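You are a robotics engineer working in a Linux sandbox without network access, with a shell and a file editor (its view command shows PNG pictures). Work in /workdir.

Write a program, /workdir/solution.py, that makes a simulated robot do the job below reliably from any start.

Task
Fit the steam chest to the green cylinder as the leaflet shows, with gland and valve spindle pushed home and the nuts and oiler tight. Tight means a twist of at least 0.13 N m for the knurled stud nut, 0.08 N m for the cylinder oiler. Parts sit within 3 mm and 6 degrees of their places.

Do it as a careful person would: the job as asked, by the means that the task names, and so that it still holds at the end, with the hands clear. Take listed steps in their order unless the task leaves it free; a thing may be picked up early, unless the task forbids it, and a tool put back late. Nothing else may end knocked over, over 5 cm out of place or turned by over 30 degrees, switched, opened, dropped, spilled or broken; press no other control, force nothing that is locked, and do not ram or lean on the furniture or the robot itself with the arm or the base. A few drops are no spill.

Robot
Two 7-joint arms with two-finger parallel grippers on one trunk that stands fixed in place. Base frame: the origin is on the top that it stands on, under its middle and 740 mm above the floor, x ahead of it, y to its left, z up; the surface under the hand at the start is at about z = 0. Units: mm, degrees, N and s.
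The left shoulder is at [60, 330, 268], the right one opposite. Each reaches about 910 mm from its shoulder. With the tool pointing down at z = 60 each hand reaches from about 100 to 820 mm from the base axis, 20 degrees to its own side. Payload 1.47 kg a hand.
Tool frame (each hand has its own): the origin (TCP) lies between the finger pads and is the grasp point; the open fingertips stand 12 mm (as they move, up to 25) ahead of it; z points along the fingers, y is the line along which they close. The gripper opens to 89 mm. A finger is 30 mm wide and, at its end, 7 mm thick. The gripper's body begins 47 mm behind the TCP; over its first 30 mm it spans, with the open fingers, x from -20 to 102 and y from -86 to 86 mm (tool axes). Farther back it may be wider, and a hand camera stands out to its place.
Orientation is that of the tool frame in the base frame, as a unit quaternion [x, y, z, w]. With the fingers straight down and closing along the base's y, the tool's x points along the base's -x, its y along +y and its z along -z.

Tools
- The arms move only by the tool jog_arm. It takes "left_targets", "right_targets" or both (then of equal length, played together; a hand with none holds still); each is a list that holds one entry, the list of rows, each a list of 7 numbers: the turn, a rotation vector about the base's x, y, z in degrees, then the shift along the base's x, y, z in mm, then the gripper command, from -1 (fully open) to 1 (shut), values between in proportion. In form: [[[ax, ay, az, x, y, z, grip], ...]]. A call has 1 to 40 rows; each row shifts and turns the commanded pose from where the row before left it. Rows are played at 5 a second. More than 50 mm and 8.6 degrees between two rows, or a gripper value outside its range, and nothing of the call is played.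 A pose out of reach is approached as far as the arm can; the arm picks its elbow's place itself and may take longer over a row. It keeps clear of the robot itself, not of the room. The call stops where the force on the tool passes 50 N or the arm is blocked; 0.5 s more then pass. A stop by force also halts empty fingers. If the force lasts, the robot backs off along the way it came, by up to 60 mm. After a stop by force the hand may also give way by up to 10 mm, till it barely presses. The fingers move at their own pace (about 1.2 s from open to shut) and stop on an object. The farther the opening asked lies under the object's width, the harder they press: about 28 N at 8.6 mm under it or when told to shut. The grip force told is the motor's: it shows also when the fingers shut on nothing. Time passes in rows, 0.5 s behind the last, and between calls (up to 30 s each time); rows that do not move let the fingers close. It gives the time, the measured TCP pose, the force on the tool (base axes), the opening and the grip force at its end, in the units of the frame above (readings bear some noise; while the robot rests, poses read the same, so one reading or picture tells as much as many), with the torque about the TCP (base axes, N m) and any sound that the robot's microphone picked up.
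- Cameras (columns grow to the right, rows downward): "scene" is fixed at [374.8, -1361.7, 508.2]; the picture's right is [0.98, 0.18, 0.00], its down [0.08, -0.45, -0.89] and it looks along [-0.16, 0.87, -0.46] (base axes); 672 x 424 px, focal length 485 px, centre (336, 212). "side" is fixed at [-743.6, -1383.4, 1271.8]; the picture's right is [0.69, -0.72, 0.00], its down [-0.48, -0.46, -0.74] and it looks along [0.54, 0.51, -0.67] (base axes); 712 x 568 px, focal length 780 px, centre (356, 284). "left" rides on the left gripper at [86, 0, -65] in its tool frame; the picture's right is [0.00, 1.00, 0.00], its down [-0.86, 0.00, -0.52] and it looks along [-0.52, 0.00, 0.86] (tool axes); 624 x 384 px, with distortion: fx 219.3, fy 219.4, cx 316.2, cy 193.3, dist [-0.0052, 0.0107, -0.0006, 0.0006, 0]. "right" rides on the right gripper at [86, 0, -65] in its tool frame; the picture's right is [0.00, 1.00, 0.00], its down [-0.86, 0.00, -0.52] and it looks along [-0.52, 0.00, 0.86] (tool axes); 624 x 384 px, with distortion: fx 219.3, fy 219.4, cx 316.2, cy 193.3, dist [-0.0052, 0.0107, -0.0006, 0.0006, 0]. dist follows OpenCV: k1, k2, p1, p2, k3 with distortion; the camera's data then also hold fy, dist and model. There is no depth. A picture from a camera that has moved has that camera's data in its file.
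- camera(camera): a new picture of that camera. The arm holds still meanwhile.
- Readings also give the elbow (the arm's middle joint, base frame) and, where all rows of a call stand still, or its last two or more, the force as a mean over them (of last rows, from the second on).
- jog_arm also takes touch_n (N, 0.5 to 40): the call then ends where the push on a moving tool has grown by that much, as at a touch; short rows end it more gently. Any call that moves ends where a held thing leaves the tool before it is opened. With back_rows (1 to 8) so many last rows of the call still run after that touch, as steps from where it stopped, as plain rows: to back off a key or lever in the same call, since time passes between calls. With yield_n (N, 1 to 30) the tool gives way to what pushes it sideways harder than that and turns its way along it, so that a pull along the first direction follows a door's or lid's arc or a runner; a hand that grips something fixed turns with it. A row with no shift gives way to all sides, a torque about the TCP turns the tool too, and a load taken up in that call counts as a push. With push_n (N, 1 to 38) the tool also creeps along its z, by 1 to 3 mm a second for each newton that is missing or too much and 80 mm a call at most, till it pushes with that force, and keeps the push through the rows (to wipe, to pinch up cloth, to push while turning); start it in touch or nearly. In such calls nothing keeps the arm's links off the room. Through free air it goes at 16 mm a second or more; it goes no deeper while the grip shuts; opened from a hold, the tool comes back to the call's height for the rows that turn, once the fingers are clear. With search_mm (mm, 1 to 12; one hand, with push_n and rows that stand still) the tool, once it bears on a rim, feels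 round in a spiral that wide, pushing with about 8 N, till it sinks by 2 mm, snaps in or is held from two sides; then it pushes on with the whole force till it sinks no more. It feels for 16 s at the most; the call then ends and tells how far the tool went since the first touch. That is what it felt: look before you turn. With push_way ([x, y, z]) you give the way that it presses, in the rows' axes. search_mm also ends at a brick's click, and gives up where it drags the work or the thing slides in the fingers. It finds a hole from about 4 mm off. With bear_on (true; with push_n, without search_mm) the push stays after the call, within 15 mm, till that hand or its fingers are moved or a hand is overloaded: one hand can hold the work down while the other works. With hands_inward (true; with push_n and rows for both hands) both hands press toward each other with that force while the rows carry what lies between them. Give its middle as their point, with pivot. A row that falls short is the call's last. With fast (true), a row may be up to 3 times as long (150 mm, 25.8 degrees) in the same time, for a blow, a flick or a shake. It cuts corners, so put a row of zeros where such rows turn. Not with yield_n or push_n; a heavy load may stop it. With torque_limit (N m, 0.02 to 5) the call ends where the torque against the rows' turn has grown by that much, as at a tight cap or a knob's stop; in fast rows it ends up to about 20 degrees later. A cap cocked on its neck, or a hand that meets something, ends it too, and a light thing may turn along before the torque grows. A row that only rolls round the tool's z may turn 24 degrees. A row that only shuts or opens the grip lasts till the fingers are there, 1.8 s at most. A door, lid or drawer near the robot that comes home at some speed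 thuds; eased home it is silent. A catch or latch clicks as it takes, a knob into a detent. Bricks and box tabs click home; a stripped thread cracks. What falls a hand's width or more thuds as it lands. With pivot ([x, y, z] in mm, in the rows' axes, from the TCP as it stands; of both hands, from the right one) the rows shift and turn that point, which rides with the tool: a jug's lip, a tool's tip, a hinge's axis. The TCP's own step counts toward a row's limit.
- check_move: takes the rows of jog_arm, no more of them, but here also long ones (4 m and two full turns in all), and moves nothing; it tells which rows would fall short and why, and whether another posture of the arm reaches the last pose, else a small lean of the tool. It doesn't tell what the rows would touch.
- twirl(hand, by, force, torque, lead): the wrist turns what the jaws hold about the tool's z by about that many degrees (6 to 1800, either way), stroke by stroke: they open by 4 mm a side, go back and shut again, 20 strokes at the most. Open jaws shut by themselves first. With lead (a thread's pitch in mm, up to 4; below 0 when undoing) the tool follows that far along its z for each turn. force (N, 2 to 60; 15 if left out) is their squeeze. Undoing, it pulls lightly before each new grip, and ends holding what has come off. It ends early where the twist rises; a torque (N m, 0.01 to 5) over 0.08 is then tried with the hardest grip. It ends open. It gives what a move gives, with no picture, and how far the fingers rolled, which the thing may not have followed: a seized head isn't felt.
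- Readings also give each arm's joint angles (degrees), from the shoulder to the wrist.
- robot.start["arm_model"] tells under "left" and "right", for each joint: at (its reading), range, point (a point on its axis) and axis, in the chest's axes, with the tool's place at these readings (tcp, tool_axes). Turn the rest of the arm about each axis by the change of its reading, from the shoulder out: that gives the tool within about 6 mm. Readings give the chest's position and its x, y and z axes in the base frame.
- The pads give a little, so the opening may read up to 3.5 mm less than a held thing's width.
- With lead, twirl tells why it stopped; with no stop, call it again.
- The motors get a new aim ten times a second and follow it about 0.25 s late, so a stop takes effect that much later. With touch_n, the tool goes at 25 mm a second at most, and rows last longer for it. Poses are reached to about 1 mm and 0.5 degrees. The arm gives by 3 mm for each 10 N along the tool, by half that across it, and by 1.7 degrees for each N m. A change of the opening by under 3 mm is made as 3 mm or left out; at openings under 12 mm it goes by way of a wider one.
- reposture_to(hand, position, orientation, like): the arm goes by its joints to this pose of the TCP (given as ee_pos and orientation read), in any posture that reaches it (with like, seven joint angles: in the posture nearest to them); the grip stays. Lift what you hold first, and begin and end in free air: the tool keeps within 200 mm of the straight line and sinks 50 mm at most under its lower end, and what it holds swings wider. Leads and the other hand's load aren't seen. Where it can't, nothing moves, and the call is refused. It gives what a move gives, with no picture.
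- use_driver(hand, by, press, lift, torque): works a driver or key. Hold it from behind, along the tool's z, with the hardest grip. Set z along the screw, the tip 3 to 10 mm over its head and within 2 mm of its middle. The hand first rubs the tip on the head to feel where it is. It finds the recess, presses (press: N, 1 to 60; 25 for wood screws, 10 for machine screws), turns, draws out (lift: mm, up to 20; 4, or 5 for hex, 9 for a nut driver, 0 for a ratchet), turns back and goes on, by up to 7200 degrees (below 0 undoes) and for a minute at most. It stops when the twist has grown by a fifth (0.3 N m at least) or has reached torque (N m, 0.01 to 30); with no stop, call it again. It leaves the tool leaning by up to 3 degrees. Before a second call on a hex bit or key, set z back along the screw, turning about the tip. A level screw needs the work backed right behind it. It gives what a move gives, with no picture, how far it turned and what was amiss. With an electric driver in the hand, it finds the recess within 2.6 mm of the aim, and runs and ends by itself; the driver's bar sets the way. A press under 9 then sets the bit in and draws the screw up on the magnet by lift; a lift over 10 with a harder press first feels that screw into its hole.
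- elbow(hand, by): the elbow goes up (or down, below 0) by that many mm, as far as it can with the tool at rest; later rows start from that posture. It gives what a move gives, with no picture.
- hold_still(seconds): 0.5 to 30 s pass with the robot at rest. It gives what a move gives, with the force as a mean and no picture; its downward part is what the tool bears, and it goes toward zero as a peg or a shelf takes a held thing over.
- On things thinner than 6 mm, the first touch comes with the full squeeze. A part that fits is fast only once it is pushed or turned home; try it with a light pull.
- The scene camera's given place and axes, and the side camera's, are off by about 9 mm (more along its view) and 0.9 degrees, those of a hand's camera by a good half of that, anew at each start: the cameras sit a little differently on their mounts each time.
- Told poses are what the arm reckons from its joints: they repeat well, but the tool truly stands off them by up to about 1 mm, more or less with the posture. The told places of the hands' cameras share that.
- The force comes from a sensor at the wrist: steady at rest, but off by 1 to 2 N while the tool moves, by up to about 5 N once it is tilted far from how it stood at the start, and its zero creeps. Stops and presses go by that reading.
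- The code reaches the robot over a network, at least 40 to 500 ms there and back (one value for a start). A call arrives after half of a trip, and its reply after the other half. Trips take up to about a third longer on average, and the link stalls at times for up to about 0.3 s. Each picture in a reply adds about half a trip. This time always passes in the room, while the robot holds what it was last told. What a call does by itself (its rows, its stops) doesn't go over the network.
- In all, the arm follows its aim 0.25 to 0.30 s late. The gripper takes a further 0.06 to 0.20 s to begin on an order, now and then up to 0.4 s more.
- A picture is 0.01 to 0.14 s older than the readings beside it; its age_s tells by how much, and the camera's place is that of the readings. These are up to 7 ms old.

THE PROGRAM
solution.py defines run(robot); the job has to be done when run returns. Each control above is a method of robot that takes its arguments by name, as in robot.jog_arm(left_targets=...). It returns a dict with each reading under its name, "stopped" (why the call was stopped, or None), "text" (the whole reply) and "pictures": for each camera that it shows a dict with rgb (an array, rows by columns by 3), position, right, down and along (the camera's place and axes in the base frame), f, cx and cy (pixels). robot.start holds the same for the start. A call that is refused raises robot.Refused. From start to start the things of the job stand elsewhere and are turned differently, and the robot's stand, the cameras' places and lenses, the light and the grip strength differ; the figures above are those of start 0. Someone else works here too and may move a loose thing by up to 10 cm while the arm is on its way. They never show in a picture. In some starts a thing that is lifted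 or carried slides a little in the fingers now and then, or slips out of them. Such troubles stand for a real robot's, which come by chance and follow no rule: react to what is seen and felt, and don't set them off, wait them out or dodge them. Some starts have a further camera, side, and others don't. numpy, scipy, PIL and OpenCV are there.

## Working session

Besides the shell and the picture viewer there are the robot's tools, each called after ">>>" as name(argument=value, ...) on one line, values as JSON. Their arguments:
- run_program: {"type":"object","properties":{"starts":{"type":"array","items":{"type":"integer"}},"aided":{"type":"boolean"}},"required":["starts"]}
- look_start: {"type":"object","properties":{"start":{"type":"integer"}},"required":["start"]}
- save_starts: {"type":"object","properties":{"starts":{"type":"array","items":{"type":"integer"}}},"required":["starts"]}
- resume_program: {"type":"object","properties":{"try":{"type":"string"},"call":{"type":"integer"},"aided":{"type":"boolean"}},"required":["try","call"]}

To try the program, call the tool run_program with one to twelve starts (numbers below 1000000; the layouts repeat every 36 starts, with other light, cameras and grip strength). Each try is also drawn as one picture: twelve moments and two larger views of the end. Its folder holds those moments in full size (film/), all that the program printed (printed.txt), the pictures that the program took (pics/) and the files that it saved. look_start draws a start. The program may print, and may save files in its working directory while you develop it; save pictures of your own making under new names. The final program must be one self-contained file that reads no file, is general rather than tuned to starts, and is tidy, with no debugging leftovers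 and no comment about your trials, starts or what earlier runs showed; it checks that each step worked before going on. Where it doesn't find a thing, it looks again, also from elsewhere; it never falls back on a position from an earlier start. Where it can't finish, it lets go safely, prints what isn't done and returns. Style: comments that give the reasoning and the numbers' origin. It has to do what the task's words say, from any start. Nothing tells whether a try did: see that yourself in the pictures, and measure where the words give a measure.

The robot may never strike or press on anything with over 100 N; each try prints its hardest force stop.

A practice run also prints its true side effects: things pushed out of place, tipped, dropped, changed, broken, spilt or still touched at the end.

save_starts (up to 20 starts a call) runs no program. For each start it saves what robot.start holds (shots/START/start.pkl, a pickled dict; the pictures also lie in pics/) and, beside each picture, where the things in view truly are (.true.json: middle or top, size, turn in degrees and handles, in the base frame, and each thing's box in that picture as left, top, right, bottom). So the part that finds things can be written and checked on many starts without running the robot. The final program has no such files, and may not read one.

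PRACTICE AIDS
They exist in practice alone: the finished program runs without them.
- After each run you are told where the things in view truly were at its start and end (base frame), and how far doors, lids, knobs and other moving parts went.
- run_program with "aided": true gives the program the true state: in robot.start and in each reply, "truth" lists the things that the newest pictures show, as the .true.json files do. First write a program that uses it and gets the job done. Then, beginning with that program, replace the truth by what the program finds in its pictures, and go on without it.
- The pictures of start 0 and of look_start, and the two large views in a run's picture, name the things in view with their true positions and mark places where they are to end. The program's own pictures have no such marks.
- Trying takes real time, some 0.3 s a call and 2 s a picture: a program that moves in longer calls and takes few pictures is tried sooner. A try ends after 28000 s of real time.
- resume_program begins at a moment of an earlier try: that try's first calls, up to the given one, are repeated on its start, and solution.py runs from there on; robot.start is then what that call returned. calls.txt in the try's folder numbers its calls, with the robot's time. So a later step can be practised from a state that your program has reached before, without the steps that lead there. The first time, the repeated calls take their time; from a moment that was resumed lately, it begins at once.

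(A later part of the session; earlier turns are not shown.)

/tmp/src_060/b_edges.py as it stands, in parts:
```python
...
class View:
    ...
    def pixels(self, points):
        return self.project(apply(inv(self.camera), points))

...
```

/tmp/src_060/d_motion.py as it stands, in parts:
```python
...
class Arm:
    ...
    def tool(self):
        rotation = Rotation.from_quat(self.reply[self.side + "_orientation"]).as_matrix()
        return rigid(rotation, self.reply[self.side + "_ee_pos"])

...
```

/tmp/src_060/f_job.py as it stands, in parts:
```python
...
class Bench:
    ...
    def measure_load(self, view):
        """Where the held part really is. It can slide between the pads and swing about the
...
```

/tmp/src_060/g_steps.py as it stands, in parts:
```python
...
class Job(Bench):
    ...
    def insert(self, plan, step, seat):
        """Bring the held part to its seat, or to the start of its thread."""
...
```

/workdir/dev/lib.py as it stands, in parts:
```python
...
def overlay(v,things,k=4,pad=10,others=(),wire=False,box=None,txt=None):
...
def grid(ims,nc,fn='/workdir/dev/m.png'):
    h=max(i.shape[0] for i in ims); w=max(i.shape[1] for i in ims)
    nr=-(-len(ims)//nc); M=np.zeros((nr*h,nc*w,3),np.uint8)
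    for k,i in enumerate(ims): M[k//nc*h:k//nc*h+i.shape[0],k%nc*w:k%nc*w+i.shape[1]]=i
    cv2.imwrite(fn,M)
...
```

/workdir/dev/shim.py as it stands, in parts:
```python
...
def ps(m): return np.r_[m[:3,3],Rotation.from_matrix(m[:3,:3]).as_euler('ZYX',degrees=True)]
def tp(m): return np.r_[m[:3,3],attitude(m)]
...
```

```bash
cd /workdir; cat /tmp/t7.py; cat dev/shim.py; cat dev/run.py; cat dev/b.sh; cat dev/lib.py; ls runs/060_start1112 runs/060_start1112/pics | head -80
```

```text
import sys; sys.path.insert(0,'/workdir/dev')
from lib import *
def gv(run,n):
    d=pickle.load(open(f'/workdir/runs/{run}/v{n:04d}.pkl','rb')); a=FakeArm(d['side'],d['width']); a.told_mount=d['told_mount']; a.mount_error=d['mount_error']
    p=dict(d['picture']); p['rgb']=cv2.imdecode(p['rgb'],1); v=View(p,a); v.d=d; return v,jobat(v)
if __name__=='__main__':
  ims=[]
  for run,n in (('050_start3',229),('050_start3',232),('044_start1',206),('045_start12',165),('045_start0',236),('045_start41',196),('045_start8',169),('044_start41',254)):
    v,j=gv(run,n); g=v.arm.holding or [t for t in j.parts if t.kind=='gland'][0]
    if not v.arm.holding:
        j.measure_assembly(v); row=[]
        for r in range(-30,30,6):
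            g.pose=j.cylinder.pose@STEPS[3].seats[0]@pose(roll=r); x,y,z=j.cylinder.pose[:3,:3].T
            v.scan(g,lattice((x,3,.5),(y,1,.5)),[ORIGIN],j.things()); fit_edges([v],{g:[.7,.7,.7,3,1,1]},j.things(),reaches=(2,1.5)); row.append((v.support(g,j.things()),g.pose))
        print(run,n,np.array([r[0] for r in row])); g.pose=max(row,key=lambda r:r[0])[1]
    c=v.pixels(g.centre).astype(int); box=np.clip(np.r_[c-35,c+35],0,np.r_[v.size,v.size]); ims.append(overlay(v,[g],k=5,box=box,others=j.things(),txt=run+str(n)))
  grid(ims,4)


# ---- dev shim ----
import pickle, time as _time, os as _os
np.set_printoptions(precision=2, suppress=True, linewidth=170)
def ps(m): return np.r_[m[:3,3],Rotation.from_matrix(m[:3,:3]).as_euler('ZYX',degrees=True)]
def tp(m): return np.r_[m[:3,3],attitude(m)]
KIND={'green cylinder':'cylinder','copper gasket':'gasket','slide valve':'valve','steam chest':'chest','brass gland':'gland','valve spindle':'spindle','chest cover':'cover','knurled stud nut':'nut','cylinder oiler':'oiler'}
def from_truth(t):
    k=KIND.get(t['name'])
    if not k: return None
    R=pose(yaw=t['yaw'])
    if k=='oiler' and t['tilt']>45: R=pose(yaw=t['yaw']+180,pitch=86)
    mid=SHAPES[k].middle if k!='cylinder' else np.array([19,0,65])
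    R[:3,3]=np.array(t['centre'])-R[:3,:3]@mid
    return Thing(k,R)
class Spy:
    def __init__(s,r):
        s.r=r; s.start=r.start; s.Refused=r.Refused; s.n=0; s.log=open('log.txt','w'); s.truth=r.start.get('truth',[]); s.clock=0; s.t0=_time.time(); s.arms={}; s.npic=0; s.job=None
    def note(s,*a): print(*a,file=s.log,flush=True)
    def __getattr__(s,name):
        f=getattr(s.r,name)
        def call(**k):
            s.n+=1
            try: r=f(**k)
            except s.Refused as e:
                s.note(s.n,name,'REFUSED',e); raise
            s.clock=r.get('clock',s.clock)
            if r.get('truth'): s.truth=r['truth']
            h=k.get('hand') or k.get('camera') or ('left' if 'left_targets' in k else 'right')
            o={a:(np.round(b,2).tolist() if not isinstance(b,(str,bool)) else b) for a,b in k.items() if 'targets' not in a and a not in('hand','camera')}
            if name=='camera':
                a=s.arms.get(h); s.npic+=1
                d={'picture':r['pictures'][h],'truth':r.get('truth'),'side':h}
                if a: d.update(width=a.width,told_mount=a.told_mount,mount_error=a.mount_error,holding=a.holding and a.holding.kind,in_hand=a.in_hand)
                j=getattr(s,'job',None)
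                if j and j.cylinder: d['things']=[(t.kind,t.pose,[x.name for x in STEPS].index(t.step.name) if t.step else 'lost' if t.lost else None) for t in [j.cylinder]+j.fitted+j.parts+j.stands]
                ok,png=cv2.imencode('.png',d['picture']['rgb']); d['picture']=dict(d['picture'],rgb=png)
                pickle.dump(d,open('v%04d.pkl'%s.n,'wb')); s.note(s.n,'camera',h)
            elif name=='check_move': s.note(s.n,'check',h,len(k[h+'_targets'][0]),r['text'][:170].replace('\n',' '))
            elif h+'_ee_pos' in r:
                m=rigid(Rotation.from_quat(r[h+'_orientation']).as_matrix(),r[h+'_ee_pos']); a=s.arms.get(h)
                ex=[l for l in r['text'].split('\n') if not l.startswith(('left','right','chest','clock','stopped','stops so','joints allow'))]
                s.note(s.n,'%.0fs'%s.clock,name[:5],h[0],len(k[h+'_targets'][0]) if h+'_targets' in k else '',o or '',tp(m).round(1),'e',(m[:3,3]-a.aim[:3,3]).round(1) if a else '','F',r[h+'_force'],'T',r[h+'_wrist_torque'],'w',r[h+'_width'],'J7',r[h+'_joint angles'][6],'el',round(r[h+'_elbow'][2]),(r['stopped'] or '')[:100],ex or '')
            return r
        return call
import traceback, base64
SPY=None
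def note(*a):
    if a[0]=='=====':
        SPY.note(*a,'cpu %.0f real %.0f'%(_time.process_time(),_time.time()-SPY.t0))
        if a[1]>=LAST: raise Enough()
        if SPY.job.ready and not any(x.holding for x in SPY.job.arms): dump(SPY.job,a[1],SPY)
    else: SPY.note('   #',*a)
    if a[0]=='SETBACK' and not isinstance(a[1],Setback): SPY.note(traceback.format_exc())
class Enough(BaseException): pass
def dump(job,k,spy):
    def th(t): return (t.kind,t.pose,t.lost,t.step and [s.name for s in STEPS].index(t.step.name),t.stand and job.stands.index(t.stand))
    st=dict(cyl=job.cylinder.pose,parts=[th(t) for t in job.fitted+job.parts],stands=[(s.kind,s.pose) for s in job.stands],heights=job.heights[::5,::5].astype(np.uint8),bore=job.bore_known,
      arms=[{n:getattr(a,n) for n in ('mount_error','mat_colour','aim','landings','opening','parked','told_mount','shoulder','roll_sign')} for a in job.arms])
    pickle.dump(st,open('s%02d_%d.pkl'%(k,spy.n),'wb'))
def restore(job,robot,st):
    job.arms=[]
    for side,d in zip(('left','right'),st['arms']):
        a=Arm.__new__(Arm); a.__dict__.update(d); a.robot=robot; a.side=side; a.holding=a.in_hand=a.way_out=a.taken_from=None; a.calibrated=True; job.arms.append(a)
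    r=robot.hold_still(seconds=.5)
    for a in job.arms: a.reply=r
    job.left,job.right=job.arms
    job.cylinder=Thing('cylinder',st['cyl']); job.parts=[]; job.fitted=[]; job.stands=[Thing(k,p) for k,p in st['stands']]; job.searches=0; job.ready=True
    for k,p,lost,s,sd in st['parts']:
        t=Thing(k,p); t.lost=lost; t.step=None if s is None else STEPS[s]; t.stand=None if sd is None else job.stands[sd]; (job.parts if s is None else job.fitted).append(t)
    job.heights=np.kron(st['heights'],np.ones((5,5))).astype(np.float32); job.bore_known=st['bore']
_init=Job.__init__
def __init(job,robot):
    if STATE:
        import zlib; restore(job,robot,pickle.loads(zlib.decompress(base64.b64decode(STATE))))
    else: _init(job,robot)
    SPY.arms={a.side:a for a in job.arms}; SPY.job=job
Job.__init__=__init
_run=run
def run(robot):
    global SPY
    SPY=spy=Spy(robot)
    try: _run(spy)
    except Enough: pass
    except Exception as e:
        spy.note(traceback.format_exc()); print('CRASH',repr(e))
    print(round(spy.clock),'s; real',round(_time.time()-spy.t0),'cpu',round(_time.process_time()))
Job.TRIES=5
#!/bin/bash
# b.sh [last step] [state file]
cd /workdir
{ cat src/*.py dev/shim.py $X; echo "LAST=${1:-99}"; if [ -n "$2" ]; then python -c "
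import zlib,base64,sys; print('STATE=',base64.b64encode(zlib.compress(open('$2','rb').read())))"; else echo "STATE=None"; fi; cat dev/run.py; } > solution.py
python -c "import ast;ast.parse(open('solution.py').read())" && wc -l solution.py
import glob,pickle,sys,os,json,time
src=''.join(open(f).read() for f in sorted(glob.glob('/workdir/src/*.py')))
open('/tmp/prog.py','w').write(src)
exec(compile(src,'/tmp/prog.py','exec'))
np.set_printoptions(precision=2,suppress=True,linewidth=170)
MOUNT=rigid(Rotation.from_matrix(np.array([[0,1,0],[-.857,0,-.515],[-.515,0,.857]]).T).as_matrix(),[86,0,-65])
class FakeArm:
    def __init__(s,side='right',width=89): s.side=side; s.width=width; s.told_mount=MOUNT; s.mount_error=np.eye(4); s.mat_colour=np.array([-0.25,0,4.4])
def ypr(m):
    return Rotation.from_matrix(m[:3,:3]).as_euler('ZYX',degrees=True)
def ps(m): return np.r_[m[:3,3],ypr(m)]
def overlay(v,things,k=4,pad=10,others=(),wire=False,box=None,txt=None):
    U=[];W=[]
    for t in things:
        P,T=v.visible_edges(t,list(things)+list(others)); U.append(v.pixels(apply(t.pose,P))); W.append(v.pixels(apply(t.pose,t.shape.corners)))
    u=np.vstack(U); w=np.vstack(W)
    a=np.clip(w.min(0).astype(int)-pad,0,v.size-8); b=np.clip(w.max(0).astype(int)+pad,a+8,v.size)
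    if box is not None: a=np.array(box[:2]); b=np.array(box[2:])
    if k is None: k=max(1,min(8,int(min(470/(b-a)[0],470/(b-a)[1])*4)/4))
    im=cv2.resize(v.rgb[a[1]:b[1],a[0]:b[0],::-1],None,fx=k,fy=k,interpolation=cv2.INTER_CUBIC)
    if wire:
        for t in things:
            for c,C,_ in t.shape.solids:
                h=cv2.convexHull((((v.pixels(apply(t.pose,C))-a+.5)*k-.5)*16).astype(np.int32)); cv2.polylines(im,[h],True,(0,255,255),1,16,4)
    for p in (u-a+.5)*k-.5: cv2.circle(im,(int(p[0]*16),int(p[1]*16)),20,(0,0,255),-1,16,4)
    if txt: cv2.putText(im,txt,(3,14),0,.45,(255,255,255),1,16)
    return im
def grid(ims,nc,fn='/workdir/dev/m.png'):
    h=max(i.shape[0] for i in ims); w=max(i.shape[1] for i in ims)
    nr=-(-len(ims)//nc); M=np.zeros((nr*h,nc*w,3),np.uint8)
    for k,i in enumerate(ims): M[k//nc*h:k//nc*h+i.shape[0],k%nc*w:k%nc*w+i.shape[1]]=i
    cv2.imwrite(fn,M)
KIND={'green cylinder':'cylinder','copper gasket':'gasket','slide valve':'valve','steam chest':'chest','brass gland':'gland','valve spindle':'spindle','chest cover':'cover','knurled stud nut':'nut','cylinder oiler':'oiler'}
def from_truth(t):
    k=KIND.get(t['name'])
    if not k: return None
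    R=pose(yaw=t['yaw'])
    if k=='oiler' and t['tilt']>45: R=pose(yaw=t['yaw']+180,pitch=86)
    mid=SHAPES[k].middle if k!='cylinder' else np.array([19,0,65])
    R[:3,3]=np.array(t['centre'])-R[:3,:3]@mid
    return Thing(k,R)
def load(run,cal=True):
    A={'left':FakeArm('left'),'right':FakeArm('right')}; V=[]
    for f in sorted(glob.glob(f'/workdir/runs/{run}/v*.pkl')):
        d=pickle.load(open(f,'rb')); a=A[d['side']]; a.width=d.get('width',89); a.told_mount=d.get('told_mount',MOUNT)
        if 'mount_error' in d: a.mount_error=d['mount_error']
        p=dict(d['picture']); p['rgb']=cv2.imdecode(p['rgb'],1); v=View(p,a); v.d=d; v.n=int(f[-8:-4]); v.truth=[x for x in map(from_truth,d['truth'] or []) if x]; v.run=run; V.append(v)
    f=f'/workdir/runs/{run}/cal.pkl'
    if cal and os.path.exists(f):
        for h,m in pickle.load(open(f,'rb')).items(): A[h].mount_error=m
    return V,A
def world(V):
    o={}
    for v in V:
        for t in v.truth: o[(t.kind,tuple(t.centre.round()))]=t
    return list(o.values())
def note(*a): print('  #',*a)
def jobat(v):
    """a Job as it was when the picture was taken"""
    d=v.d; j=Job.__new__(Job); a=v.arm; a.mount_error=d['mount_error']; a.width=d['width']; a.in_hand=d['in_hand']; a.holding=None
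    j.arms=[a]; j.parts=[]; j.fitted=[]; j.stands=[]; j.heights=None; j.columns=[]; j.bore_known=False
    for k,p,s in d['things']:
        t=Thing(k,p)
        if k=='cylinder': j.cylinder=t
        elif k in('rack','rest'): j.stands.append(t)
        elif s is None or isinstance(s,str): j.parts.append(t); t.lost=s=='lost'
        else:
            t.step=STEPS[s] if np.ndim(s)==0 else min([x for x in STEPS if x.kind==k],key=lambda x:norm(x.seats[0][:3,3]-s[:3,3])); j.fitted.append(t)
    j.fitted.sort(key=lambda t:[x.name for x in STEPS].index(t.step.name))
    if d['holding']: a.holding=min([t for t in j.parts if t.kind==d['holding']],key=lambda t:norm(t.centre-v.tool[:3,3]))
    return j
def getv(run,n):
    return [v for v in load(run)[0] if v.n==n][0]
def state(run,name):
    f=glob.glob(f'/workdir/runs/{run}/{name}*.pkl'); f.sort(key=lambda x:int(x.split('_')[-1][:-4])); st=pickle.load(open(f[0],'rb'))
    job=Job.__new__(Job); job.arms=[]
    for side,d in zip(('left','right'),st['arms']):
        a=Arm.__new__(Arm); a.__dict__.update(d); a.side=side; a.holding=a.in_hand=a.way_out=a.taken_from=None; a.calibrated=True; job.arms.append(a)
    job.left,job.right=job.arms
    job.cylinder=Thing('cylinder',st['cyl']); job.parts=[]; job.fitted=[]; job.stands=[Thing(k,p) for k,p in st['stands']]; job.searches=0; job.ready=True
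    for k,p,lost,s,sd in st['parts']:
        t=Thing(k,p); t.lost=lost; t.step=None if s is None else STEPS[s]; t.stand=None if sd is None else job.stands[sd]; (job.parts if s is None else job.fitted).append(t)
    job.heights=np.kron(st['heights'],np.ones((5,5))).astype(np.float32); job.bore_known=st['bore']
    return job
def tp(m): return np.r_[m[:3,3],attitude(m)]
def hmap(job,box=(-100,700,-800,500),k=1):
    z=job.ground().z; c=Ground.CORNER; z=z[box[0]-c[0]:box[1]-c[0],box[2]-c[1]:box[3]-c[1]]
    im=cv2.applyColorMap(np.clip(np.sqrt(z/200)*255,0,255).astype(np.uint8),cv2.COLORMAP_TURBO)[::-1,::-1].copy()
    for t in job.loose():
        cv2.putText(im,t.kind[:4],(int(box[3]-t.centre[1]),int(box[1]-t.centre[0])),0,.4,(255,255,255),1,16)
    return cv2.resize(im,None,fx=k,fy=k,interpolation=cv2.INTER_AREA)
runs/060_start1112:
calls.txt
film
film.png
log.txt
pics
printed.txt
s02_107.pkl
s02_73.pkl
s03_142.pkl
solution.py
v0005.pkl
v0008.pkl
v0011.pkl
v0016.pkl
v0019.pkl
v0022.pkl
v0025.pkl
v0028.pkl
v0031.pkl
v0034.pkl
v0039.pkl
v0042.pkl
v0045.pkl
v0048.pkl
v0052.pkl
v0061.pkl
v0073.pkl
v0077.pkl
v0086.pkl
v0092.pkl
v0104.pkl
v0107.pkl
v0110.pkl
v0114.pkl
v0123.pkl
v0129.pkl
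v0142.pkl
v0145.pkl
v0149.pkl
v0158.pkl
v0198.pkl
v0201.pkl

runs/060_start1112/pics:
000_left.json
000_left.png
000_right.json
000_right.png
000_scene.json
000_scene.png
000_side.json
000_side.png
007_left.json
007_left.png
010_left.json
010_left.png
014_left.json
014_left.png
020_right.json
020_right.png
023_right.json
023_right.png
027_right.json
027_right.png
031_right.json
031_right.png
035_right.json
035_right.png
039_right.json
039_right.png
042_right.json
042_right.png
050_left.json
050_left.png
053_left.json
053_left.png
057_left.json
057_left.png
060_left.json
```

```bash
cd /workdir; cat > /tmp/c1.py <<'E'
import sys; sys.path.insert(0,'/tmp'); from t7 import *
ims=[]
for n in (142,149,158,198,201):
    v,j=gv('060_start1112',n)
    print(n, tp(v.tool))
    for t in v.d['truth']:
        if t['name'] in('steam chest','slide valve','green cylinder'): print('   ',t['name'],t['centre'],t['yaw'],t['tilt'])
    if v.arm.holding:
        p=v.arm.holding; p.pose=v.tool@v.arm.in_hand; print('  believed', ps(p.pose), p.centre); j.measure_load(v); print('  measured', ps(p.pose), p.centre)
        ims.append(overlay(v,[p,j.cylinder],k=2,box=(150,40,480,384),txt=str(n)))
grid(ims,3)
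E
python /tmp/c1.py; awk '/===== 2 the slide/{f=1} /===== 3 the chest/{f=0} f' runs/060_start1112/log.txt | grep "#"
```

```text
142 [293.95  60.81 157.81  89.81   0.01   0.01]
    steam chest [122.0, -19.0, 13.0] 93.0 0
    slide valve [295.0, 15.0, 89.0] -90.0 0
    green cylinder [296.0, -4.0, 65.0] -90.0 0
149 [120.9  -48.55  82.92  93.19  20.03  -0.18]
    steam chest [122.0, -19.0, 13.0] 93.0 0
    slide valve [295.0, 15.0, 89.0] -90.0 0
    green cylinder [296.0, -4.0, 65.0] -90.0 0
158 [293.69  -2.89 171.08 -90.13  19.84  -0.  ]
    steam chest [295.0, -34.0, 146.0] -90.0 17
    slide valve [295.0, 15.0, 89.0] -90.0 0
    green cylinder [296.0, -4.0, 65.0] -90.0 0
  believed [293.63 -33.06 143.4  -90.13   0.16  -0.  ] [293.63 -33.1  156.4 ]
  measured [293.66 -30.68 133.26 -90.75  15.81   0.09] [293.59 -34.22 145.76]
198 [293.65  26.64 172.03 -88.51  34.74  -0.71]
    steam chest [296.0, -10.0, 148.0] -89.0 13
    slide valve [295.0, -5.0, 89.0] -89.0 0
    green cylinder [296.0, -24.0, 65.0] -89.0 0
  believed [294.08  -9.95 142.62 -89.51   0.9   -0.33] [294.15 -10.15 155.62]
  measured [294.25 -23.89 140.73 -89.2    4.16  -1.52] [294.61 -24.83 153.69]
201 [292.64   9.65 171.97 -89.73  39.58   1.07]
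    steam chest [295.0, -27.0, 147.0] -89.0 15
    slide valve [295.0, -22.0, 89.0] -89.0 0
    green cylinder [296.0, -41.0, 65.0] -89.0 0
  believed [293.86 -43.34 145.05 -89.3   -0.67  -0.1 ] [293.88 -43.19 158.05]
  measured [295.07 -45.75 147.49 -89.38  -1.5    0.14] [295.04 -45.41 160.48]
   # grasp valve (array([1., 0., 0.]), 30)  [148.88 192.06  30.65 133.84  36.     0.  ] 0.0
   # assembly [294.    14.68  -0.23 -89.96  -0.08   0.02] 0.8 362
   # assembly [293.63  14.69  -0.1  -90.03  -0.09   0.02] 0.82 232
   # slide valve 0.8 [-1.1   1.4   2.1  -0.11  0.02 -0.06]
   # assembly [294.    14.62  -0.07 -89.96  -0.05   0.05] 0.76 305
   # seated valve [ 0.09 -1.45  0.07] 0.4859667874500894 0.93 0.87
   # assembly [294.78  14.34   0.28 -89.74  -0.02   0.04] 0.86 303
   # seated valve [ 0.23 -1.51  0.08] 0.46138515733976504 0.96 0.47
   # SETBACK the valve is not in its place
   # assembly [294.55  14.46   0.16 -89.66  -0.01   0.04] 0.86 310
   # assembly [294.11  14.47   0.18 -90.    -0.01  -0.05] 0.76 297
   # grasp valve (array([0., 1., 0.]), 28)  [292.93  14.27 109.13  89.36   0.    -0.16] 0.0
   # assembly [294.22  14.27   0.16 -89.96   0.04  -0.03] 0.84 359
   # assembly [294.16  14.38   0.25 -89.86   0.04  -0.04] 0.75 186
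   # slide valve 0.0 [-0.2   0.4   1.5  -0.06 -0.02 -0.01]
   # assembly [294.27  14.26   0.11 -89.95   0.06  -0.03] 0.8 319
   # seated valve [-0.04 -0.85  0.17] 0.12794040429414474 0.88 0.85
```

View /workdir/dev/m.png

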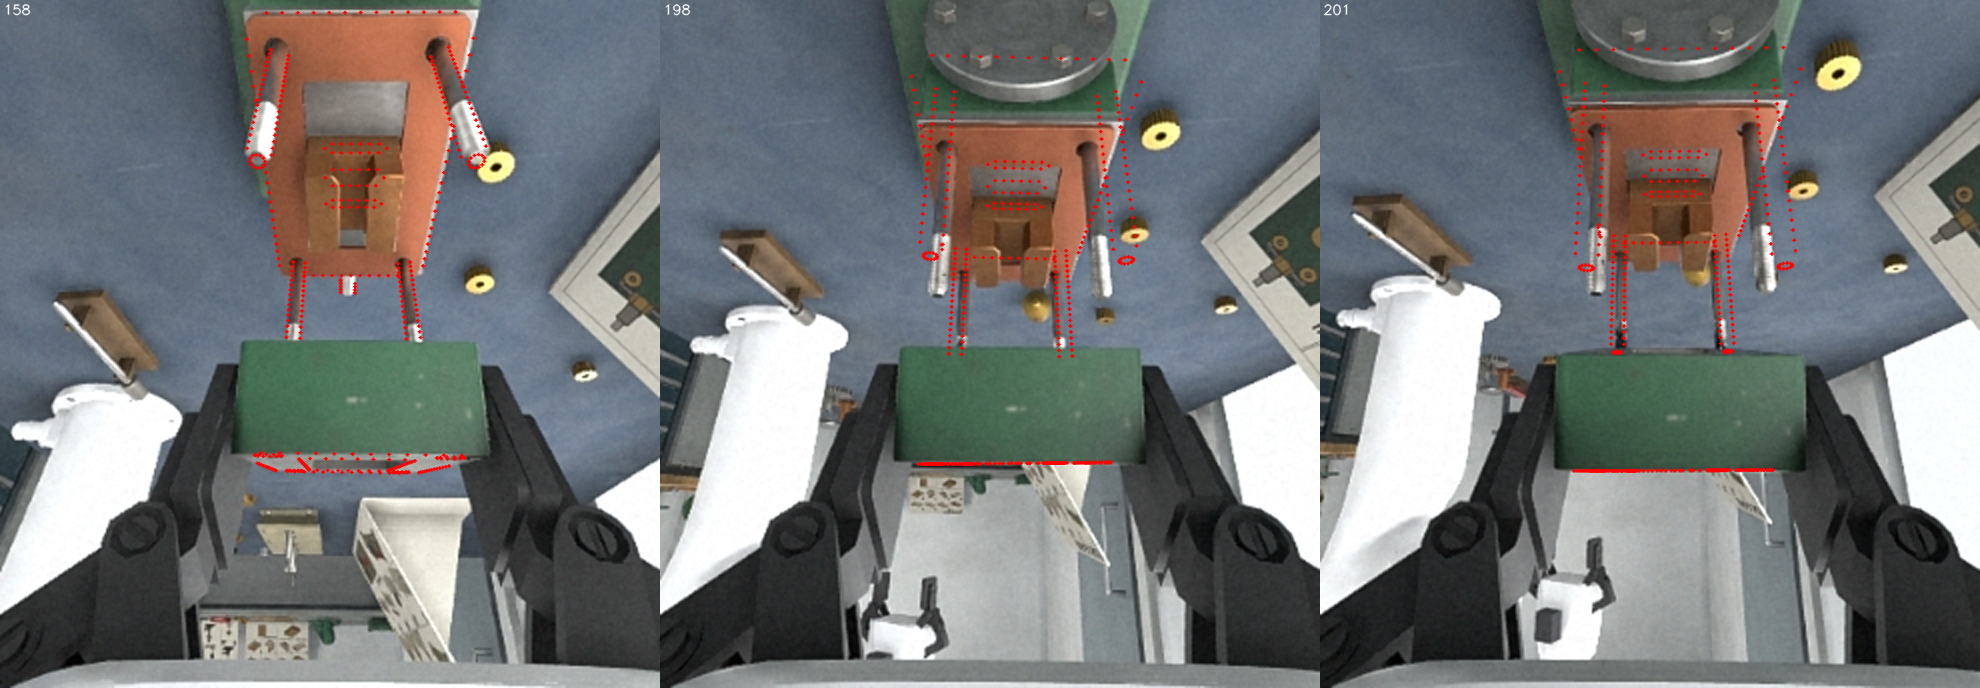

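```bash
cd /workdir; awk '/===== 8 nut 1/{f=1} f' runs/060_start1092/log.txt | grep -v " check " | cut -c1-250 | sed -n '1,110p'
```

```text
===== 8 nut 1 cpu 82 real 581
288 503s jog_a r 1  [ 246.8 -290.7  187.4   90.3   -0.3    0.2] e [-0.1  0.  -0.3] F [-0.2, -0.6, -0.1] T [0.09, -0.05, 0.0] w 31.6 J7 68.1 el 392  
290 506s jog_a r 10  [ 343.7 -497.6   83.    89.4    0.6    0. ] e [ 0.1 -0.4  0. ] F [-0.4, -0.1, 0.2] T [0.03, -0.08, 0.0] w 31.6 J7 49.0 el 563  
291 camera right
293 508s jog_a r 1  [ 344.2 -497.8   82.8   87.7    0.    -0.3] e [ 0.3 -0.  -0.2] F [-0.6, -0.4, -0.2] T [0.07, -0.1, 0.0] w 31.6 J7 50.7 el 562  
   # grasp nut (array([-0.98,  0.17,  0.  ]), 17.6)  [ 343.88 -497.78   28.     88.      0.      0.  ] 0.0
294 512s jog_a r 14 {'touch_n': 6} [ 343.9 -497.4   28.6   87.7   -0.1   -0.2] e [0.  0.4 0.6] F [-0.5, -0.4, 0.1] T [0.08, -0.1, 0.01] w 31.6 J7 60.6 el 562  
295 513s jog_a r 1  [ 343.9 -497.4   28.6   87.7   -0.1   -0.2] e [0.  0.3 0.5] F [-0.5, -0.5, 0.3] T [0.07, -0.11, 0.0] w 17.6 J7 60.6 el 562  
296 514s jog_a r 2  [ 343.6 -497.5   33.9   87.7   -0.1   -0.2] e [-0.3  0.2 -0.2] F [-0.7, -0.1, 0.0] T [0.02, -0.14, -0.02] w 17.6 J7 58.8 el 562  
297 516s jog_a r 4  [ 344.1 -497.7   61.    87.7    0.    -0.3] e [ 0.2 -0.   0.9] F [-0.8, -0.4, 0.3] T [0.07, -0.14, -0.01] w 0.0 J7 53.3 el 564 stopped in row 4 (right hand): the held thing left the tool; the commanded pose is now the measured  
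   # SETBACK the nut slipped out of the fingers
===== 8 nut 1 cpu 86 real 595
299 521s jog_a r 22  [ 357.1 -459.9  104.3 -109.6    0.2    0. ] e [-0.8  0.6 -0.7] F [-0.9, -0.1, 0.2] T [0.04, -0.14, 0.0] w 88.8 J7 -98.3 el 563  
300 camera right
302 527s jog_a r 24  [ 330.5 -537.7  105.2   69.5   -0.3   -0.2] e [-0.  -2.   0.2] F [-1.0, 0.0, -0.3] T [0.01, -0.14, 0.0] w 88.8 J7 61.3 el 561  
303 camera right
305 530s jog_a r 12  [ 382.6 -511.9  105.6  159.9    0.2    0. ] e [ 0.8 -0.1  0.6] F [-0.4, -0.2, 0.4] T [0.04, -0.08, 0.0] w 88.8 J7 -14.0 el 564  
306 camera right
   # make_out nut (array([ 371.64, -492.  ,   -3.15,  -41.18,    1.81,    0.6 ]), array([0.84, 0.79, 0.  ]), True)
308 541s jog_a r 12  [ 247.6 -423.6  164.9   90.3   19.8   -0.1] e [0.9 0.3 0.1] F [-0.7, -0.3, 0.3] T [0.04, -0.1, -0.04] w 88.8 J7 28.1 el 515  
309 camera right
   # assembly [ 246.16 -336.4     0.41  -89.79    0.07   -0.  ] 0.75 353
310 544s jog_a r 1  [ 247.6 -423.6  164.8   90.4   19.8    0. ] e [ 0.7  0.2 -0. ] F [-0.7, -0.3, 0.3] T [0.04, -0.1, -0.04] w 31.6 J7 28.1 el 515  
312 546s jog_a r 11  [ 371.6 -492.9   82.   148.9   -0.1   -0.9] e [0.5 0.3 0.2] F [-0.8, -0.1, 0.3] T [0.03, -0.11, 0.0] w 31.6 J7 -4.5 el 564  
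313 camera right
315 548s jog_a r 1  [ 371.4 -494.3   82.1  155.6   -0.2   -0.9] e [ 0.5 -0.5  0.3] F [-0.5, 0.3, 0.4] T [-0.03, -0.08, 0.0] w 31.6 J7 -11.1 el 564  
   # grasp nut (array([-0.34,  0.94,  0.  ]), 17.6)  [ 371.41 -492.8    26.84  155.76    0.     -1.18] 0.0
316 552s jog_a r 14 {'touch_n': 6} [ 371.2 -492.7   27.   155.5    0.2   -1.3] e [-0.2  0.1  0.2] F [-0.6, -0.3, 0.4] T [0.05, -0.1, 0.0] w 31.6 J7 -2.2 el 557  
317 553s jog_a r 1  [ 371.3 -492.8   27.1  155.5    0.2   -1.3] e [-0.1 -0.   0.2] F [-0.7, -0.4, 0.5] T [0.04, -0.11, -0.01] w 17.6 J7 -2.2 el 557  
318 554s jog_a r 2  [ 371.6 -492.4   32.8  155.5    0.2   -1.3] e [ 0.2  0.4 -0.1] F [-0.4, -0.1, 0.0] T [0.02, -0.06, 0.0] w 17.6 J7 -3.5 el 559  
319 556s jog_a r 4  [ 371.4 -492.2   59.   155.5    0.1   -1.1] e [0.3 1.1 0.1] F [-0.7, -0.2, 0.5] T [0.05, -0.12, -0.01] w 0.0 J7 -8.4 el 563 stopped in row 4 (right hand): the held thing left the tool; the commanded pose is now the measured  
   # SETBACK the nut slipped out of the fingers
===== 8 nut 1 cpu 96 real 631
320 557s jog_a r 1  [ 371.2 -492.2   58.8  155.5    0.2   -1.3] e [-0.2  0.  -0.2] F [-0.7, -0.3, 0.5] T [0.06, -0.12, -0.01] w 12.0 J7 -8.4 el 563  
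321 558s jog_a r 3  [ 371.3 -492.6   69.5  155.5    0.1   -1.1] e [-0.  -0.2  0.5] F [-0.8, -0.1, 0.4] T [0.01, -0.13, -0.01] w 12.0 J7 -9.7 el 564  
322 559s jog_a r 3  [ 370.6 -492.5  104.   155.5    0.    -1.3] e [-0.4  0.5  0. ] F [-0.5, -0.3, 0.3] T [0.06, -0.09, -0.01] w 12.0 J7 -12.7 el 564  
324 564s jog_a r 19  [ 333.7 -502.1  116.8   15.2    0.1   -0.2] e [ 0.7  0.  -0.2] F [-0.6, 0.0, 0.7] T [0.01, -0.1, -0.01] w 88.8 J7 109.6 el 541  
325 camera right
327 572s jog_a r 36  [ 362.1 -452.1  117.9  -74.9   -0.1    0.1] e [0.8 1.  0.9] F [-0.5, 0.0, 0.4] T [0.01, -0.08, 0.0] w 88.8 J7 -129.6 el 563  
328 camera right
330 578s jog_a r 24  [ 381.  -529.   116.4  104.5    0.     0.3] e [-1.   1.4 -0.6] F [-0.7, -0.1, 0.5] T [0.01, -0.11, 0.0] w 88.8 J7 39.9 el 565  
331 camera right
   # make_out nut (array([ 378.18, -493.24,   -3.53,  -79.65,    2.13,    0.11]), array([0.87, 0.77, 0.  ]), True)
333 587s jog_a r 7  [ 246.2 -423.8  165.1   90.2   19.7    0.1] e [-0.3  1.  -0.2] F [-0.6, 0.2, 0.2] T [-0.03, -0.1, -0.04] w 88.8 J7 32.7 el 521  
334 camera right
   # assembly [ 246.05 -335.83    0.44  -89.79    0.08   -0.04] 0.75 340
335 590s jog_a r 1  [ 246.2 -423.4  165.2   90.3   19.7    0.3] e [-0.2  1.2 -0. ] F [-0.6, -0.1, 0.1] T [0.0, -0.1, -0.03] w 32.0 J7 32.8 el 521  
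337 594s jog_a r 17  [ 379.1 -496.1   82.8 -159.5    0.    -1.8] e [-0.1  0.1  0.4] F [-0.9, -0.1, 0.6] T [0.0, -0.14, 0.0] w 32.0 J7 -51.7 el 564  
338 camera right
   # assembly [ 248.93 -337.42    0.72  -86.88    0.05    0.04] 0.54 79
340 596s jog_a r 1  [ 378.7 -496.2   82.4 -163.7    0.    -2.2] e [ 0.1 -0.2 -0. ] F [-0.5, 0.0, 0.4] T [0.0, -0.08, 0.0] w 32.0 J7 -48.2 el 564  
   # grasp nut (array([-1.,  0.,  0.]), 17.6)  [ 378.03 -494.04   27.45 -163.69    0.     -2.13] 0.0
341 600s jog_a r 14 {'touch_n': 6} [ 378.  -494.1   28.  -163.7    0.    -2.2] e [-0.  -0.1  0.6] F [-0.9, -0.2, 0.1] T [0.03, -0.14, -0.02] w 32.0 J7 -45.3 el 556  
342 601s jog_a r 1  [ 377.9 -494.2   28.  -163.7    0.    -2.2] e [-0.1 -0.2  0.4] F [-0.9, -0.2, 0.3] T [0.02, -0.14, -0.02] w 18.0 J7 -45.3 el 556  
343 602s jog_a r 2  [ 377.7 -494.2   33.7 -163.6    0.    -2.2] e [-0.3 -0.2  0.1] F [-0.7, -0.3, 0.0] T [0.04, -0.12, -0.02] w 18.0 J7 -45.8 el 557  
344 604s jog_a r 4  [ 378.3 -494.9   60.5 -163.6    0.    -2.2] e [0.  0.1 1. ] F [-0.8, -0.1, 0.2] T [0.02, -0.13, -0.02] w 18.0 J7 -47.3 el 562  
346 606s jog_a r 9  [ 227.2 -379.1  196.4 -176.8   -0.1    0.1] e [-0.4 -0.3 -0.3] F [-0.6, 0.0, 0.2] T [0.01, -0.1, -0.01] w 18.0 J7 -32.8 el 417  
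347 camera right
   # assembly [ 246.38 -334.62   -0.45  -89.75    0.06    0.04] 0.76 306
348 608s jog_a r 3  [ 280.1 -375.   197.  -179.7   11.9   -0. ] e [ 1.1 -0.6  0.3] F [-0.9, -0.6, 0.5] T [0.1, -0.17, -0.02] w 18.0 J7 -24.0 el 517  
349 610s jog_a r 7 {'touch_n': 5} [ 279.5 -374.6  166.7 -179.6   11.8   -0.2] e [ 0.5 -0.2  0.1] F [-0.7, -0.5, 0.5] T [0.07, -0.14, -0.02] w 18.0 J7 -24.2 el 521  
350 611s jog_a r 1  [ 279.6 -374.7  167.  -179.8   11.8   -0.1] e [ 0.9 -0.4  0.4] F [-0.7, -0.4, 0.5] T [0.06, -0.14, -0.01] w 18.0 J7 -24.2 el 521  
351 611s jog_a r 1  [ 278.2 -374.2  166.7 -179.6   11.8   -0.2] e [-0.1 -0.1  0.1] F [-0.7, -0.6, 0.2] T [0.09, -0.12, -0.02] w 18.0 J7 -24.2 el 520  
352 612s jog_a r 1  [ 279.5 -374.9  166.8 -179.8   11.8   -0.1] e [ 0.5 -0.6  0.2] F [-0.9, -0.7, 0.0] T [0.11, -0.15, -0.02] w 18.0 J7 -24.1 el 521  
353 615s jog_a r 12 {'touch_n': 3} [ 279.3 -374.4  156.5 -179.7   11.7   -0. ] e [ 0.3 -0.1  3.1] F [-0.6, -0.1, 0.7] T [0.04, -0.15, 0.0] w 18.0 J7 -23.9 el 523 stopped in row 12 (right hand): the force on the tool changed by as much as was asked; t
   # slide nut 7.9 [ 0.3   0.6   0.7  -0.07  0.    0.02]
354 621s jog_a r 24 {'push_n': 3, 'push_way': [0.0, 0.0, -1.0]} [ 279.  -374.   156.3 -179.6   11.9    0.2] e [-0.3  0.4 -0.2] F [-0.5, -0.4, 1.2] T [0.05, -0.14, -0.01] w 18.0 J7 -23.5 el 523  
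355 622s jog_a r 3 {'touch_n': 3} [ 279.  -374.   156.3 -179.6   11.8    0.2] e [-0.3  0.4  2.9] F [-0.8, -0.2, 0.9] T [0.04, -0.14, 0.0] w 18.0 J7 -23.5 el 523 stopped in row 2 (right hand): the force on the tool changed by as much as was asked; the
   # slide nut 7.7 [ 0.1   0.5   0.9  -0.07  0.01  0.02]
356 623s jog_a r 1  [ 279.1 -374.   156.3 -179.6   11.8    0.2] e [0.1 0.  0. ] F [-0.7, -0.3, 0.6] T [0.06, -0.13, 0.0] w 31.6 J7 -23.5 el 523  ['heard: thud']
357 625s jog_a r 6 {'touch_n': 6} [ 269.1 -374.5  154.  -179.5    0.5   -0.2] e [ 1.1 -0.2 -0.2] F [-0.4, -0.5, 0.2] T [0.07, -0.06, 0.0] w 31.6 J7 -27.8 el 476  
358 693s twirl r  {'by': 1200, 'force': 20, 'torque': 0.14, 'lead': 0.8} [ 267.5 -374.6  150.2  157.5   -0.3    0.3] e [-0.5 -0.3 -4. ] F [-0.4, -0.2, 0.3] T [0.04, -0.07, -0.01] w 12.8 J7 6.6 el 483  ['fingers rolled: 360.0', 'strokes: 9']
359 693s jog_a r 1  [ 268.6 -374.6  150.3  157.5    0.    -0.1] e [-0.5 -0.1  0.1] F [-0.2, -0.2, 0.3] T [0.03, -0.03, -0.01] w 12.8 J7 6.4 el 485  
360 763s twirl r  {'by': 1200, 'force': 20, 'torque': 0.14, 'lead': 0.8} [ 267.4 -374.7  149.5   13.1    0.4   -0.2] e [-1.7 -0.2 -0.7] F [-0.3, -0.4, 0.5] T [0.07, -0.04, -0.01] w 12.8 J7 132.4 el 457  ['fingers rolled: 684.0', 'strokes: 10']
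361 764s jog_a r 1  [ 268.8 -374.   149.2   13.1   -0.1    0.4] e [-0.3  0.5 -0.3] F [-0.4, -0.2, 0.3] T [0.04, -0.06, -0.01] w 12.8 J7 132.4 el 462  
362 843s twirl r  {'by': 1200, 'force': 20, 'torque': 0.14, 'lead': 0.8} [ 267.3 -374.8  148.5   42.2    0.6    0.3] e [-1.8 -0.3 -1. ] F [-0.2, 0.0, 0.4] T [0.01, -0.03, 0.0] w 12.8 J7 108.4 el 472  ['fingers rolled: 870.0', 'strokes: 9']
363 844s jog_a r 1  [ 268.4 -374.2  148.3   42.2   -0.1    0. ] e [-0.7  0.3 -0.2] F [-0.4, -0.1, 0.5] T [0.02, -0.06, 0.0] w 12.8 J7 109.1 el 473  
364 904s twirl r  {'by': 1200, 'force': 20, 'torque': 0.14, 'lead': 0.8} [ 267.2 -373.9  146.8  -18.8    0.     0. ] e [-1.9  0.6 -1.7] F [-0.3, -0.4, 0.5] T [0.06, -0.05, -0.01] w 12.8 J7 159.9 el 446  ['fingers rolled: 960.0', 'strokes: 6']
365 904s jog_a r 1  [ 269.  -374.9  146.4  -18.8    0.     0. ] e [-0.1 -0.4 -0.6] F [-0.5, -0.2, 0.8] T [0.05, -0.08, 0.0] w 12.8 J7 159.7 el 449  
366 965s twirl r  {'by': 1200, 'force': 20, 'torque': 0.14, 'lead': 0.8} [ 267.8 -374.7  145.6  -19.1   -0.3   -0.2] e [-1.3 -0.2 -1.4] F [-0.3, -0.1, 0.3] T [0.02, -0.04, 0.0] w 12.8 J7 160.2 el 449  ['fingers rolled: 900.0', 'strokes: 6']
367 966s jog_a r 1  [ 269.9 -374.9  146.8  -19.1   -0.3   -0.2] e [ 0.8 -0.4 -0.2] F [-0.5, -0.5, 0.4] T [0.08, -0.08, 0.0] w 12.8 J7 160.3 el 452  
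368 1026s twirl r  {'by': 1200, 'force': 20, 'torque': 0.14, 'lead': 0.8} [ 267.4 -374.6  145.3  -19.    -0.1    0.1] e [-1.7 -0.1 -1.7] F [-0.2, -0.3, 0.4] T [0.05, -0.03, -0.01] w 12.8 J7 160.0 el 448  ['fingers rolled: 900.0', 'strokes: 6']
369 1027s jog_a r 1  [ 269.  -375.1  146.9  -19.    -0.1   -0. ] e [-0.1 -0.6 -0.1] F [-0.1, -0.3, 0.2] T [0.06, -0.02, 0.0] w 12.8 J7 160.0 el 450  
370 1095s twirl r  {'by': 1200, 'force': 20, 'torque': 0.14, 'lead': 0.8} [ 267.9 -374.   145.9   41.2   -0.     0.3] e [-1.2  0.5 -1.1] F [-0.5, -0.5, 0.7] T [0.08, -0.09, 0.0] w 12.8 J7 110.1 el 474  ['fingers rolled: 660.0', 'strokes: 8']
371 1096s jog_a r 1  [ 269.2 -374.8  147.    41.2   -0.     0.3] e [ 0.1 -0.3 -0. ] F [-0.5, -0.5, 0.5] T [0.09, -0.1, -0.01] w 12.8 J7 110.0 el 475  
372 1155s twirl r  {'by': 1200, 'force': 20, 'torque': 0.14, 'lead': 0.8} [ 267.4 -374.4  145.   -19.5   -0.1   -0.2] e [-1.7  0.1 -2. ] F [-0.5, -0.3, -0.1] T [0.04, -0.08, -0.01] w 12.8 J7 160.5 el 447  ['fingers rolled: 960.0', 'strokes: 6']
373 1156s jog_a r 1  [ 269.1 -373.7  147.2  -19.5   -0.2   -0.3] e [0.  0.8 0.2] F [-0.4, -0.1, 0.3] T [0.01, -0.08, -0.01] w 12.8 J7 160.7 el 448  
374 1216s twirl r  {'by': 1200, 'force': 20, 'torque': 0.14, 'lead': 0.8} [ 267.3 -374.2  146.5  -20.    -0.    -0.5] e [-1.8  0.3 -0.5] F [-0.3, 0.3, 0.6] T [-0.04, -0.06, 0.0] w 12.8 J7 160.9 el 444  ['fingers rolled: 900.0', 'strokes: 6']
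   # SETBACK the nut does not get tight
===== 8 nut 1 cpu 106 real 1465
375 1217s jog_a r 1  [ 267.3 -374.2  146.4  -20.    -0.    -0.5] e [ 0.   0.  -0.1] F [-0.3, 0.4, 0.5] T [-0.05, -0.06, 0.01] w 24.8 J7 160.9 el 444  
376 1218s jog_a r 3  [ 267.3 -374.   156.5  -20.    -0.    -0.5] e [-0.   0.1  0. ] F [0.0, -0.2, 0.6] T [0.02, -0.02, 0.0] w 24.8 J7 160.9 el 441  
377 1219s jog_a r 3  [ 266.8 -374.1  191.3  -20.     0.1   -0.5] e [-0.6 -0.2 -0.2] F [0.0, -0.1, 0.4] T [0.02, 0.0, -0.01] w 24.8 J7 161.0 el 436  
379 1224s jog_a r 19  [ 246.2 -422.6  163.8   90.6   20.3   -0.3] e [-0.5  0.5 -0.6] F [-0.5, -0.3, 0.3] T [0.03, -0.07, -0.02] w 88.4 J7 46.8 el 523  
380 camera right
   # assembly [ 245.99 -336.85    0.41  -89.98    0.06   -0.03] 0.7 308
381 1226s jog_a r 1  [ 246.5 -422.5  163.9   90.3   20.2   -0.1] e [0.3 0.1 0.1] F [-0.3, -0.3, 0.3] T [0.03, -0.06, -0.01] w 31.6 J7 46.9 el 524  
383 1228s jog_a r 3  [ 267.6 -374.3  206.3   90.4   -0.4    0.1] e [-0.2  0.1  0.1] F [-0.2, -0.4, 0.4] T [0.07, -0.04, -0.01] w 31.6 J7 67.7 el 469  
384 camera right
   # assembly [ 246.08 -335.49    0.41  -89.87    0.01   -0.01] 0.68 267
386 1231s jog_a r 10  [ 298.5 -400.5  219.8  140.     0.    -0.1] e [-0.1 -0.4  0.6] F [-0.2, 0.0, 0.6] T [0.01, -0.04, 0.0] w 88.4 J7 23.1 el 508  
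387 camera right
   # assembly [ 247.53 -336.43    0.43  -90.05   -0.03    0.  ] 0.77 346
   # assembly [ 247.62 -336.51    0.41  -90.09   -0.03    0.  ] 0.75 337
389 1236s jog_a r 14  [ 294.3 -344.   219.  -129.9    0.     0.1] e [ 0.6 -0.3 -0.2] F [-0.4, -0.2, 0.5] T [0.03, -0.05, 0.0] w 88.4 J7 -45.2 el 493  
390 camera right
   # assembly [ 246.39 -334.64   -0.67  -90.1     0.08    0.  ] 0.73 245
392 1243s jog_a r 27  [ 263.7 -380.2  226.9   49.9  -19.7   -0.1] e [ 0.1 -0.6 -0.6] F [-0.1, -0.4, 0.7] T [0.09, -0.04, 0.0] w 88.4 J7 106.3 el 469  
393 camera right
   # assembly [ 245.52 -335.51    0.42  -90.11    0.01   -0.  ] 0.69 279
```

```bash
cd /workdir; cat > /tmp/c1.py <<'E'
import sys; sys.path.insert(0,'/tmp'); from t7 import *
ims=[]
for n in (338,347,380):
    v,j=gv('060_start1092',n)
    print(n, tp(v.tool))
    for t in v.d['truth']:
        if t['name'] in('knurled stud nut','green cylinder'): print('   ',t['name'],t['centre'],t['yaw'],t['tilt'])
    if v.arm.holding:
        p=v.arm.holding; p.pose=v.tool@v.arm.in_hand; print('  believed', ps(p.pose), p.centre); c=v.pixels(p.centre).astype(int); ims.append(overlay(v,[p],k=6,box=np.r_[c-45,c+45],txt=str(n))); j.measure_load(v); p.pose=v.tool@v.arm.in_hand; print('  measured', ps(p.pose), p.centre)
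        ims.append(overlay(v,[p],k=6,box=np.r_[c-45,c+45],txt=str(n)))
        ims.append(overlay(v,[j.cylinder],k=6,box=np.r_[c-45,c+45],txt=str(n)))
grid(ims,3)
E
python /tmp/c1.py; awk '/===== 8 nut 1/{f=1} f' runs/060_start1092/log.txt | grep  "#\|=====\|heard" | cut -c1-200 | sed -n '20,90p'
```

```text
338 [ 378.97 -497.01   82.35 -159.62    0.01   -1.85]
    knurled stud nut [265.0, -585.0, 6.0] 106.0 0
    knurled stud nut [264.0, -675.0, 6.0] -173.0 0
    knurled stud nut [407.0, -489.0, 6.0] -71.0 0
    knurled stud nut [378.0, -493.0, 6.0] 33.0 180
    green cylinder [246.0, -354.0, 65.0] -90.0 0
347 [ 227.65 -380.46  196.37 -176.86   -0.04    0.01]
    knurled stud nut [265.0, -585.0, 6.0] 106.0 0
    knurled stud nut [264.0, -675.0, 6.0] -173.0 0
    knurled stud nut [407.0, -489.0, 6.0] -71.0 0
    knurled stud nut [228.0, -379.0, 175.0] 20.0 178
    green cylinder [246.0, -354.0, 65.0] -90.0 0
  believed [ 227.85 -380.45  164.82  -86.86   -0.01    0.14] [ 227.84 -380.45  170.82]
  measured [ 223.68 -380.87  161.76  -86.85    0.07   11.97] [ 222.44 -380.94  167.63]
380 [ 245.69 -423.18  163.81   90.44   20.36   -0.29]
    knurled stud nut [265.0, -585.0, 6.0] 106.0 0
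    knurled stud nut [264.0, -675.0, 6.0] -173.0 0
    knurled stud nut [407.0, -489.0, 6.0] -71.0 0
    knurled stud nut [366.0, -349.0, 9.0] -77.0 90
    green cylinder [246.0, -354.0, 65.0] -90.0 0
   # assembly [ 245.99 -336.85    0.41  -89.98    0.06   -0.03] 0.7 308
   # assembly [ 246.08 -335.49    0.41  -89.87    0.01   -0.01] 0.68 267
   # assembly [ 247.53 -336.43    0.43  -90.05   -0.03    0.  ] 0.77 346
   # assembly [ 247.62 -336.51    0.41  -90.09   -0.03    0.  ] 0.75 337
   # assembly [ 246.39 -334.64   -0.67  -90.1     0.08    0.  ] 0.73 245
   # assembly [ 245.52 -335.51    0.42  -90.11    0.01   -0.  ] 0.69 279
   # make_out nut (array([ 372.11, -347.32,    8.8 , -166.25,   90.  ,    0.  ]), array([0.66, 0.66, 1.  ]), False)
   # make_out nut (array([ 360.23, -350.43,    8.8 ,   11.97,   90.  ,    0.  ]), array([0.9 , 0.66, 1.  ]), False)
   # grasp nut (array([0., 1., 0.]), 17.6)  [ 367.15 -349.22   26.8  -166.22    0.     -0.  ] 0.0
   # grasp nut (array([0., 1., 0.]), 17.6)  [ 294.19 -131.89   26.8   -42.65    0.     -0.  ] 0.0
   # grasp nut (array([0., 1., 0.]), 17.6)  [ 297.62 -127.82   26.8   -91.1     0.      0.  ] 0.0
   # grasp nut (array([0., 1., 0.]), 17.6)  [ 295.08 -130.89   26.8   -42.94    0.     -0.  ] 0.0
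   # grasp nut (array([0., 1., 0.]), 17.6)  [ 301.44 -128.57   26.8   -90.32    0.      0.  ] 0.0
   # grasp nut (array([0., 1., 0.]), 17.6)  [ 294.12 -131.18   26.8   -44.26    0.     -0.  ] 0.0
   # SETBACK there is no grip from which the nut can be fitted
===== 8 nut 1 cpu 189 real 1714
   # make_out nut (array([ 303.89, -135.3 ,    8.8 ,   91.44,   90.  ,    0.  ]), array([0.91, 0.74, 1.  ]), False)
   # assembly [ 246.03 -336.7     0.14  -89.88    0.06   -0.03] 0.73 339
   # grasp nut (array([-0.98, -0.17,  0.  ]), 17.6)  [ 304.17 -127.51   27.     89.      0.      0.  ] 0.0
   # grasp nut (array([-0.98, -0.17,  0.  ]), 17.6)  [ 298.83 -140.7    27.     94.      0.      0.  ] 0.0
   # grasp nut (array([-0.94, -0.34,  0.  ]), 17.6)  [ 301.1  -140.12   28.    104.      0.      0.  ] 0.0
   # assembly [ 246.1  -335.49    0.42  -90.04   -0.      0.03] 0.7 302
   # slide nut 4.6 [ 0.2  -0.2  -0.1   0.02  0.04  0.02]
574 1597s jog_a r 1  [ 269.3 -380.9  159.5  110.1    7.1    0.1] e [-0.1 -0.5 -0.2] F [-0.6, -0.4, 0.3] T [0.06, -0.11, -0.01] w 31.6 J7 41.2 el 502  ['heard: thud']
   # SETBACK the nut does not get tight
```

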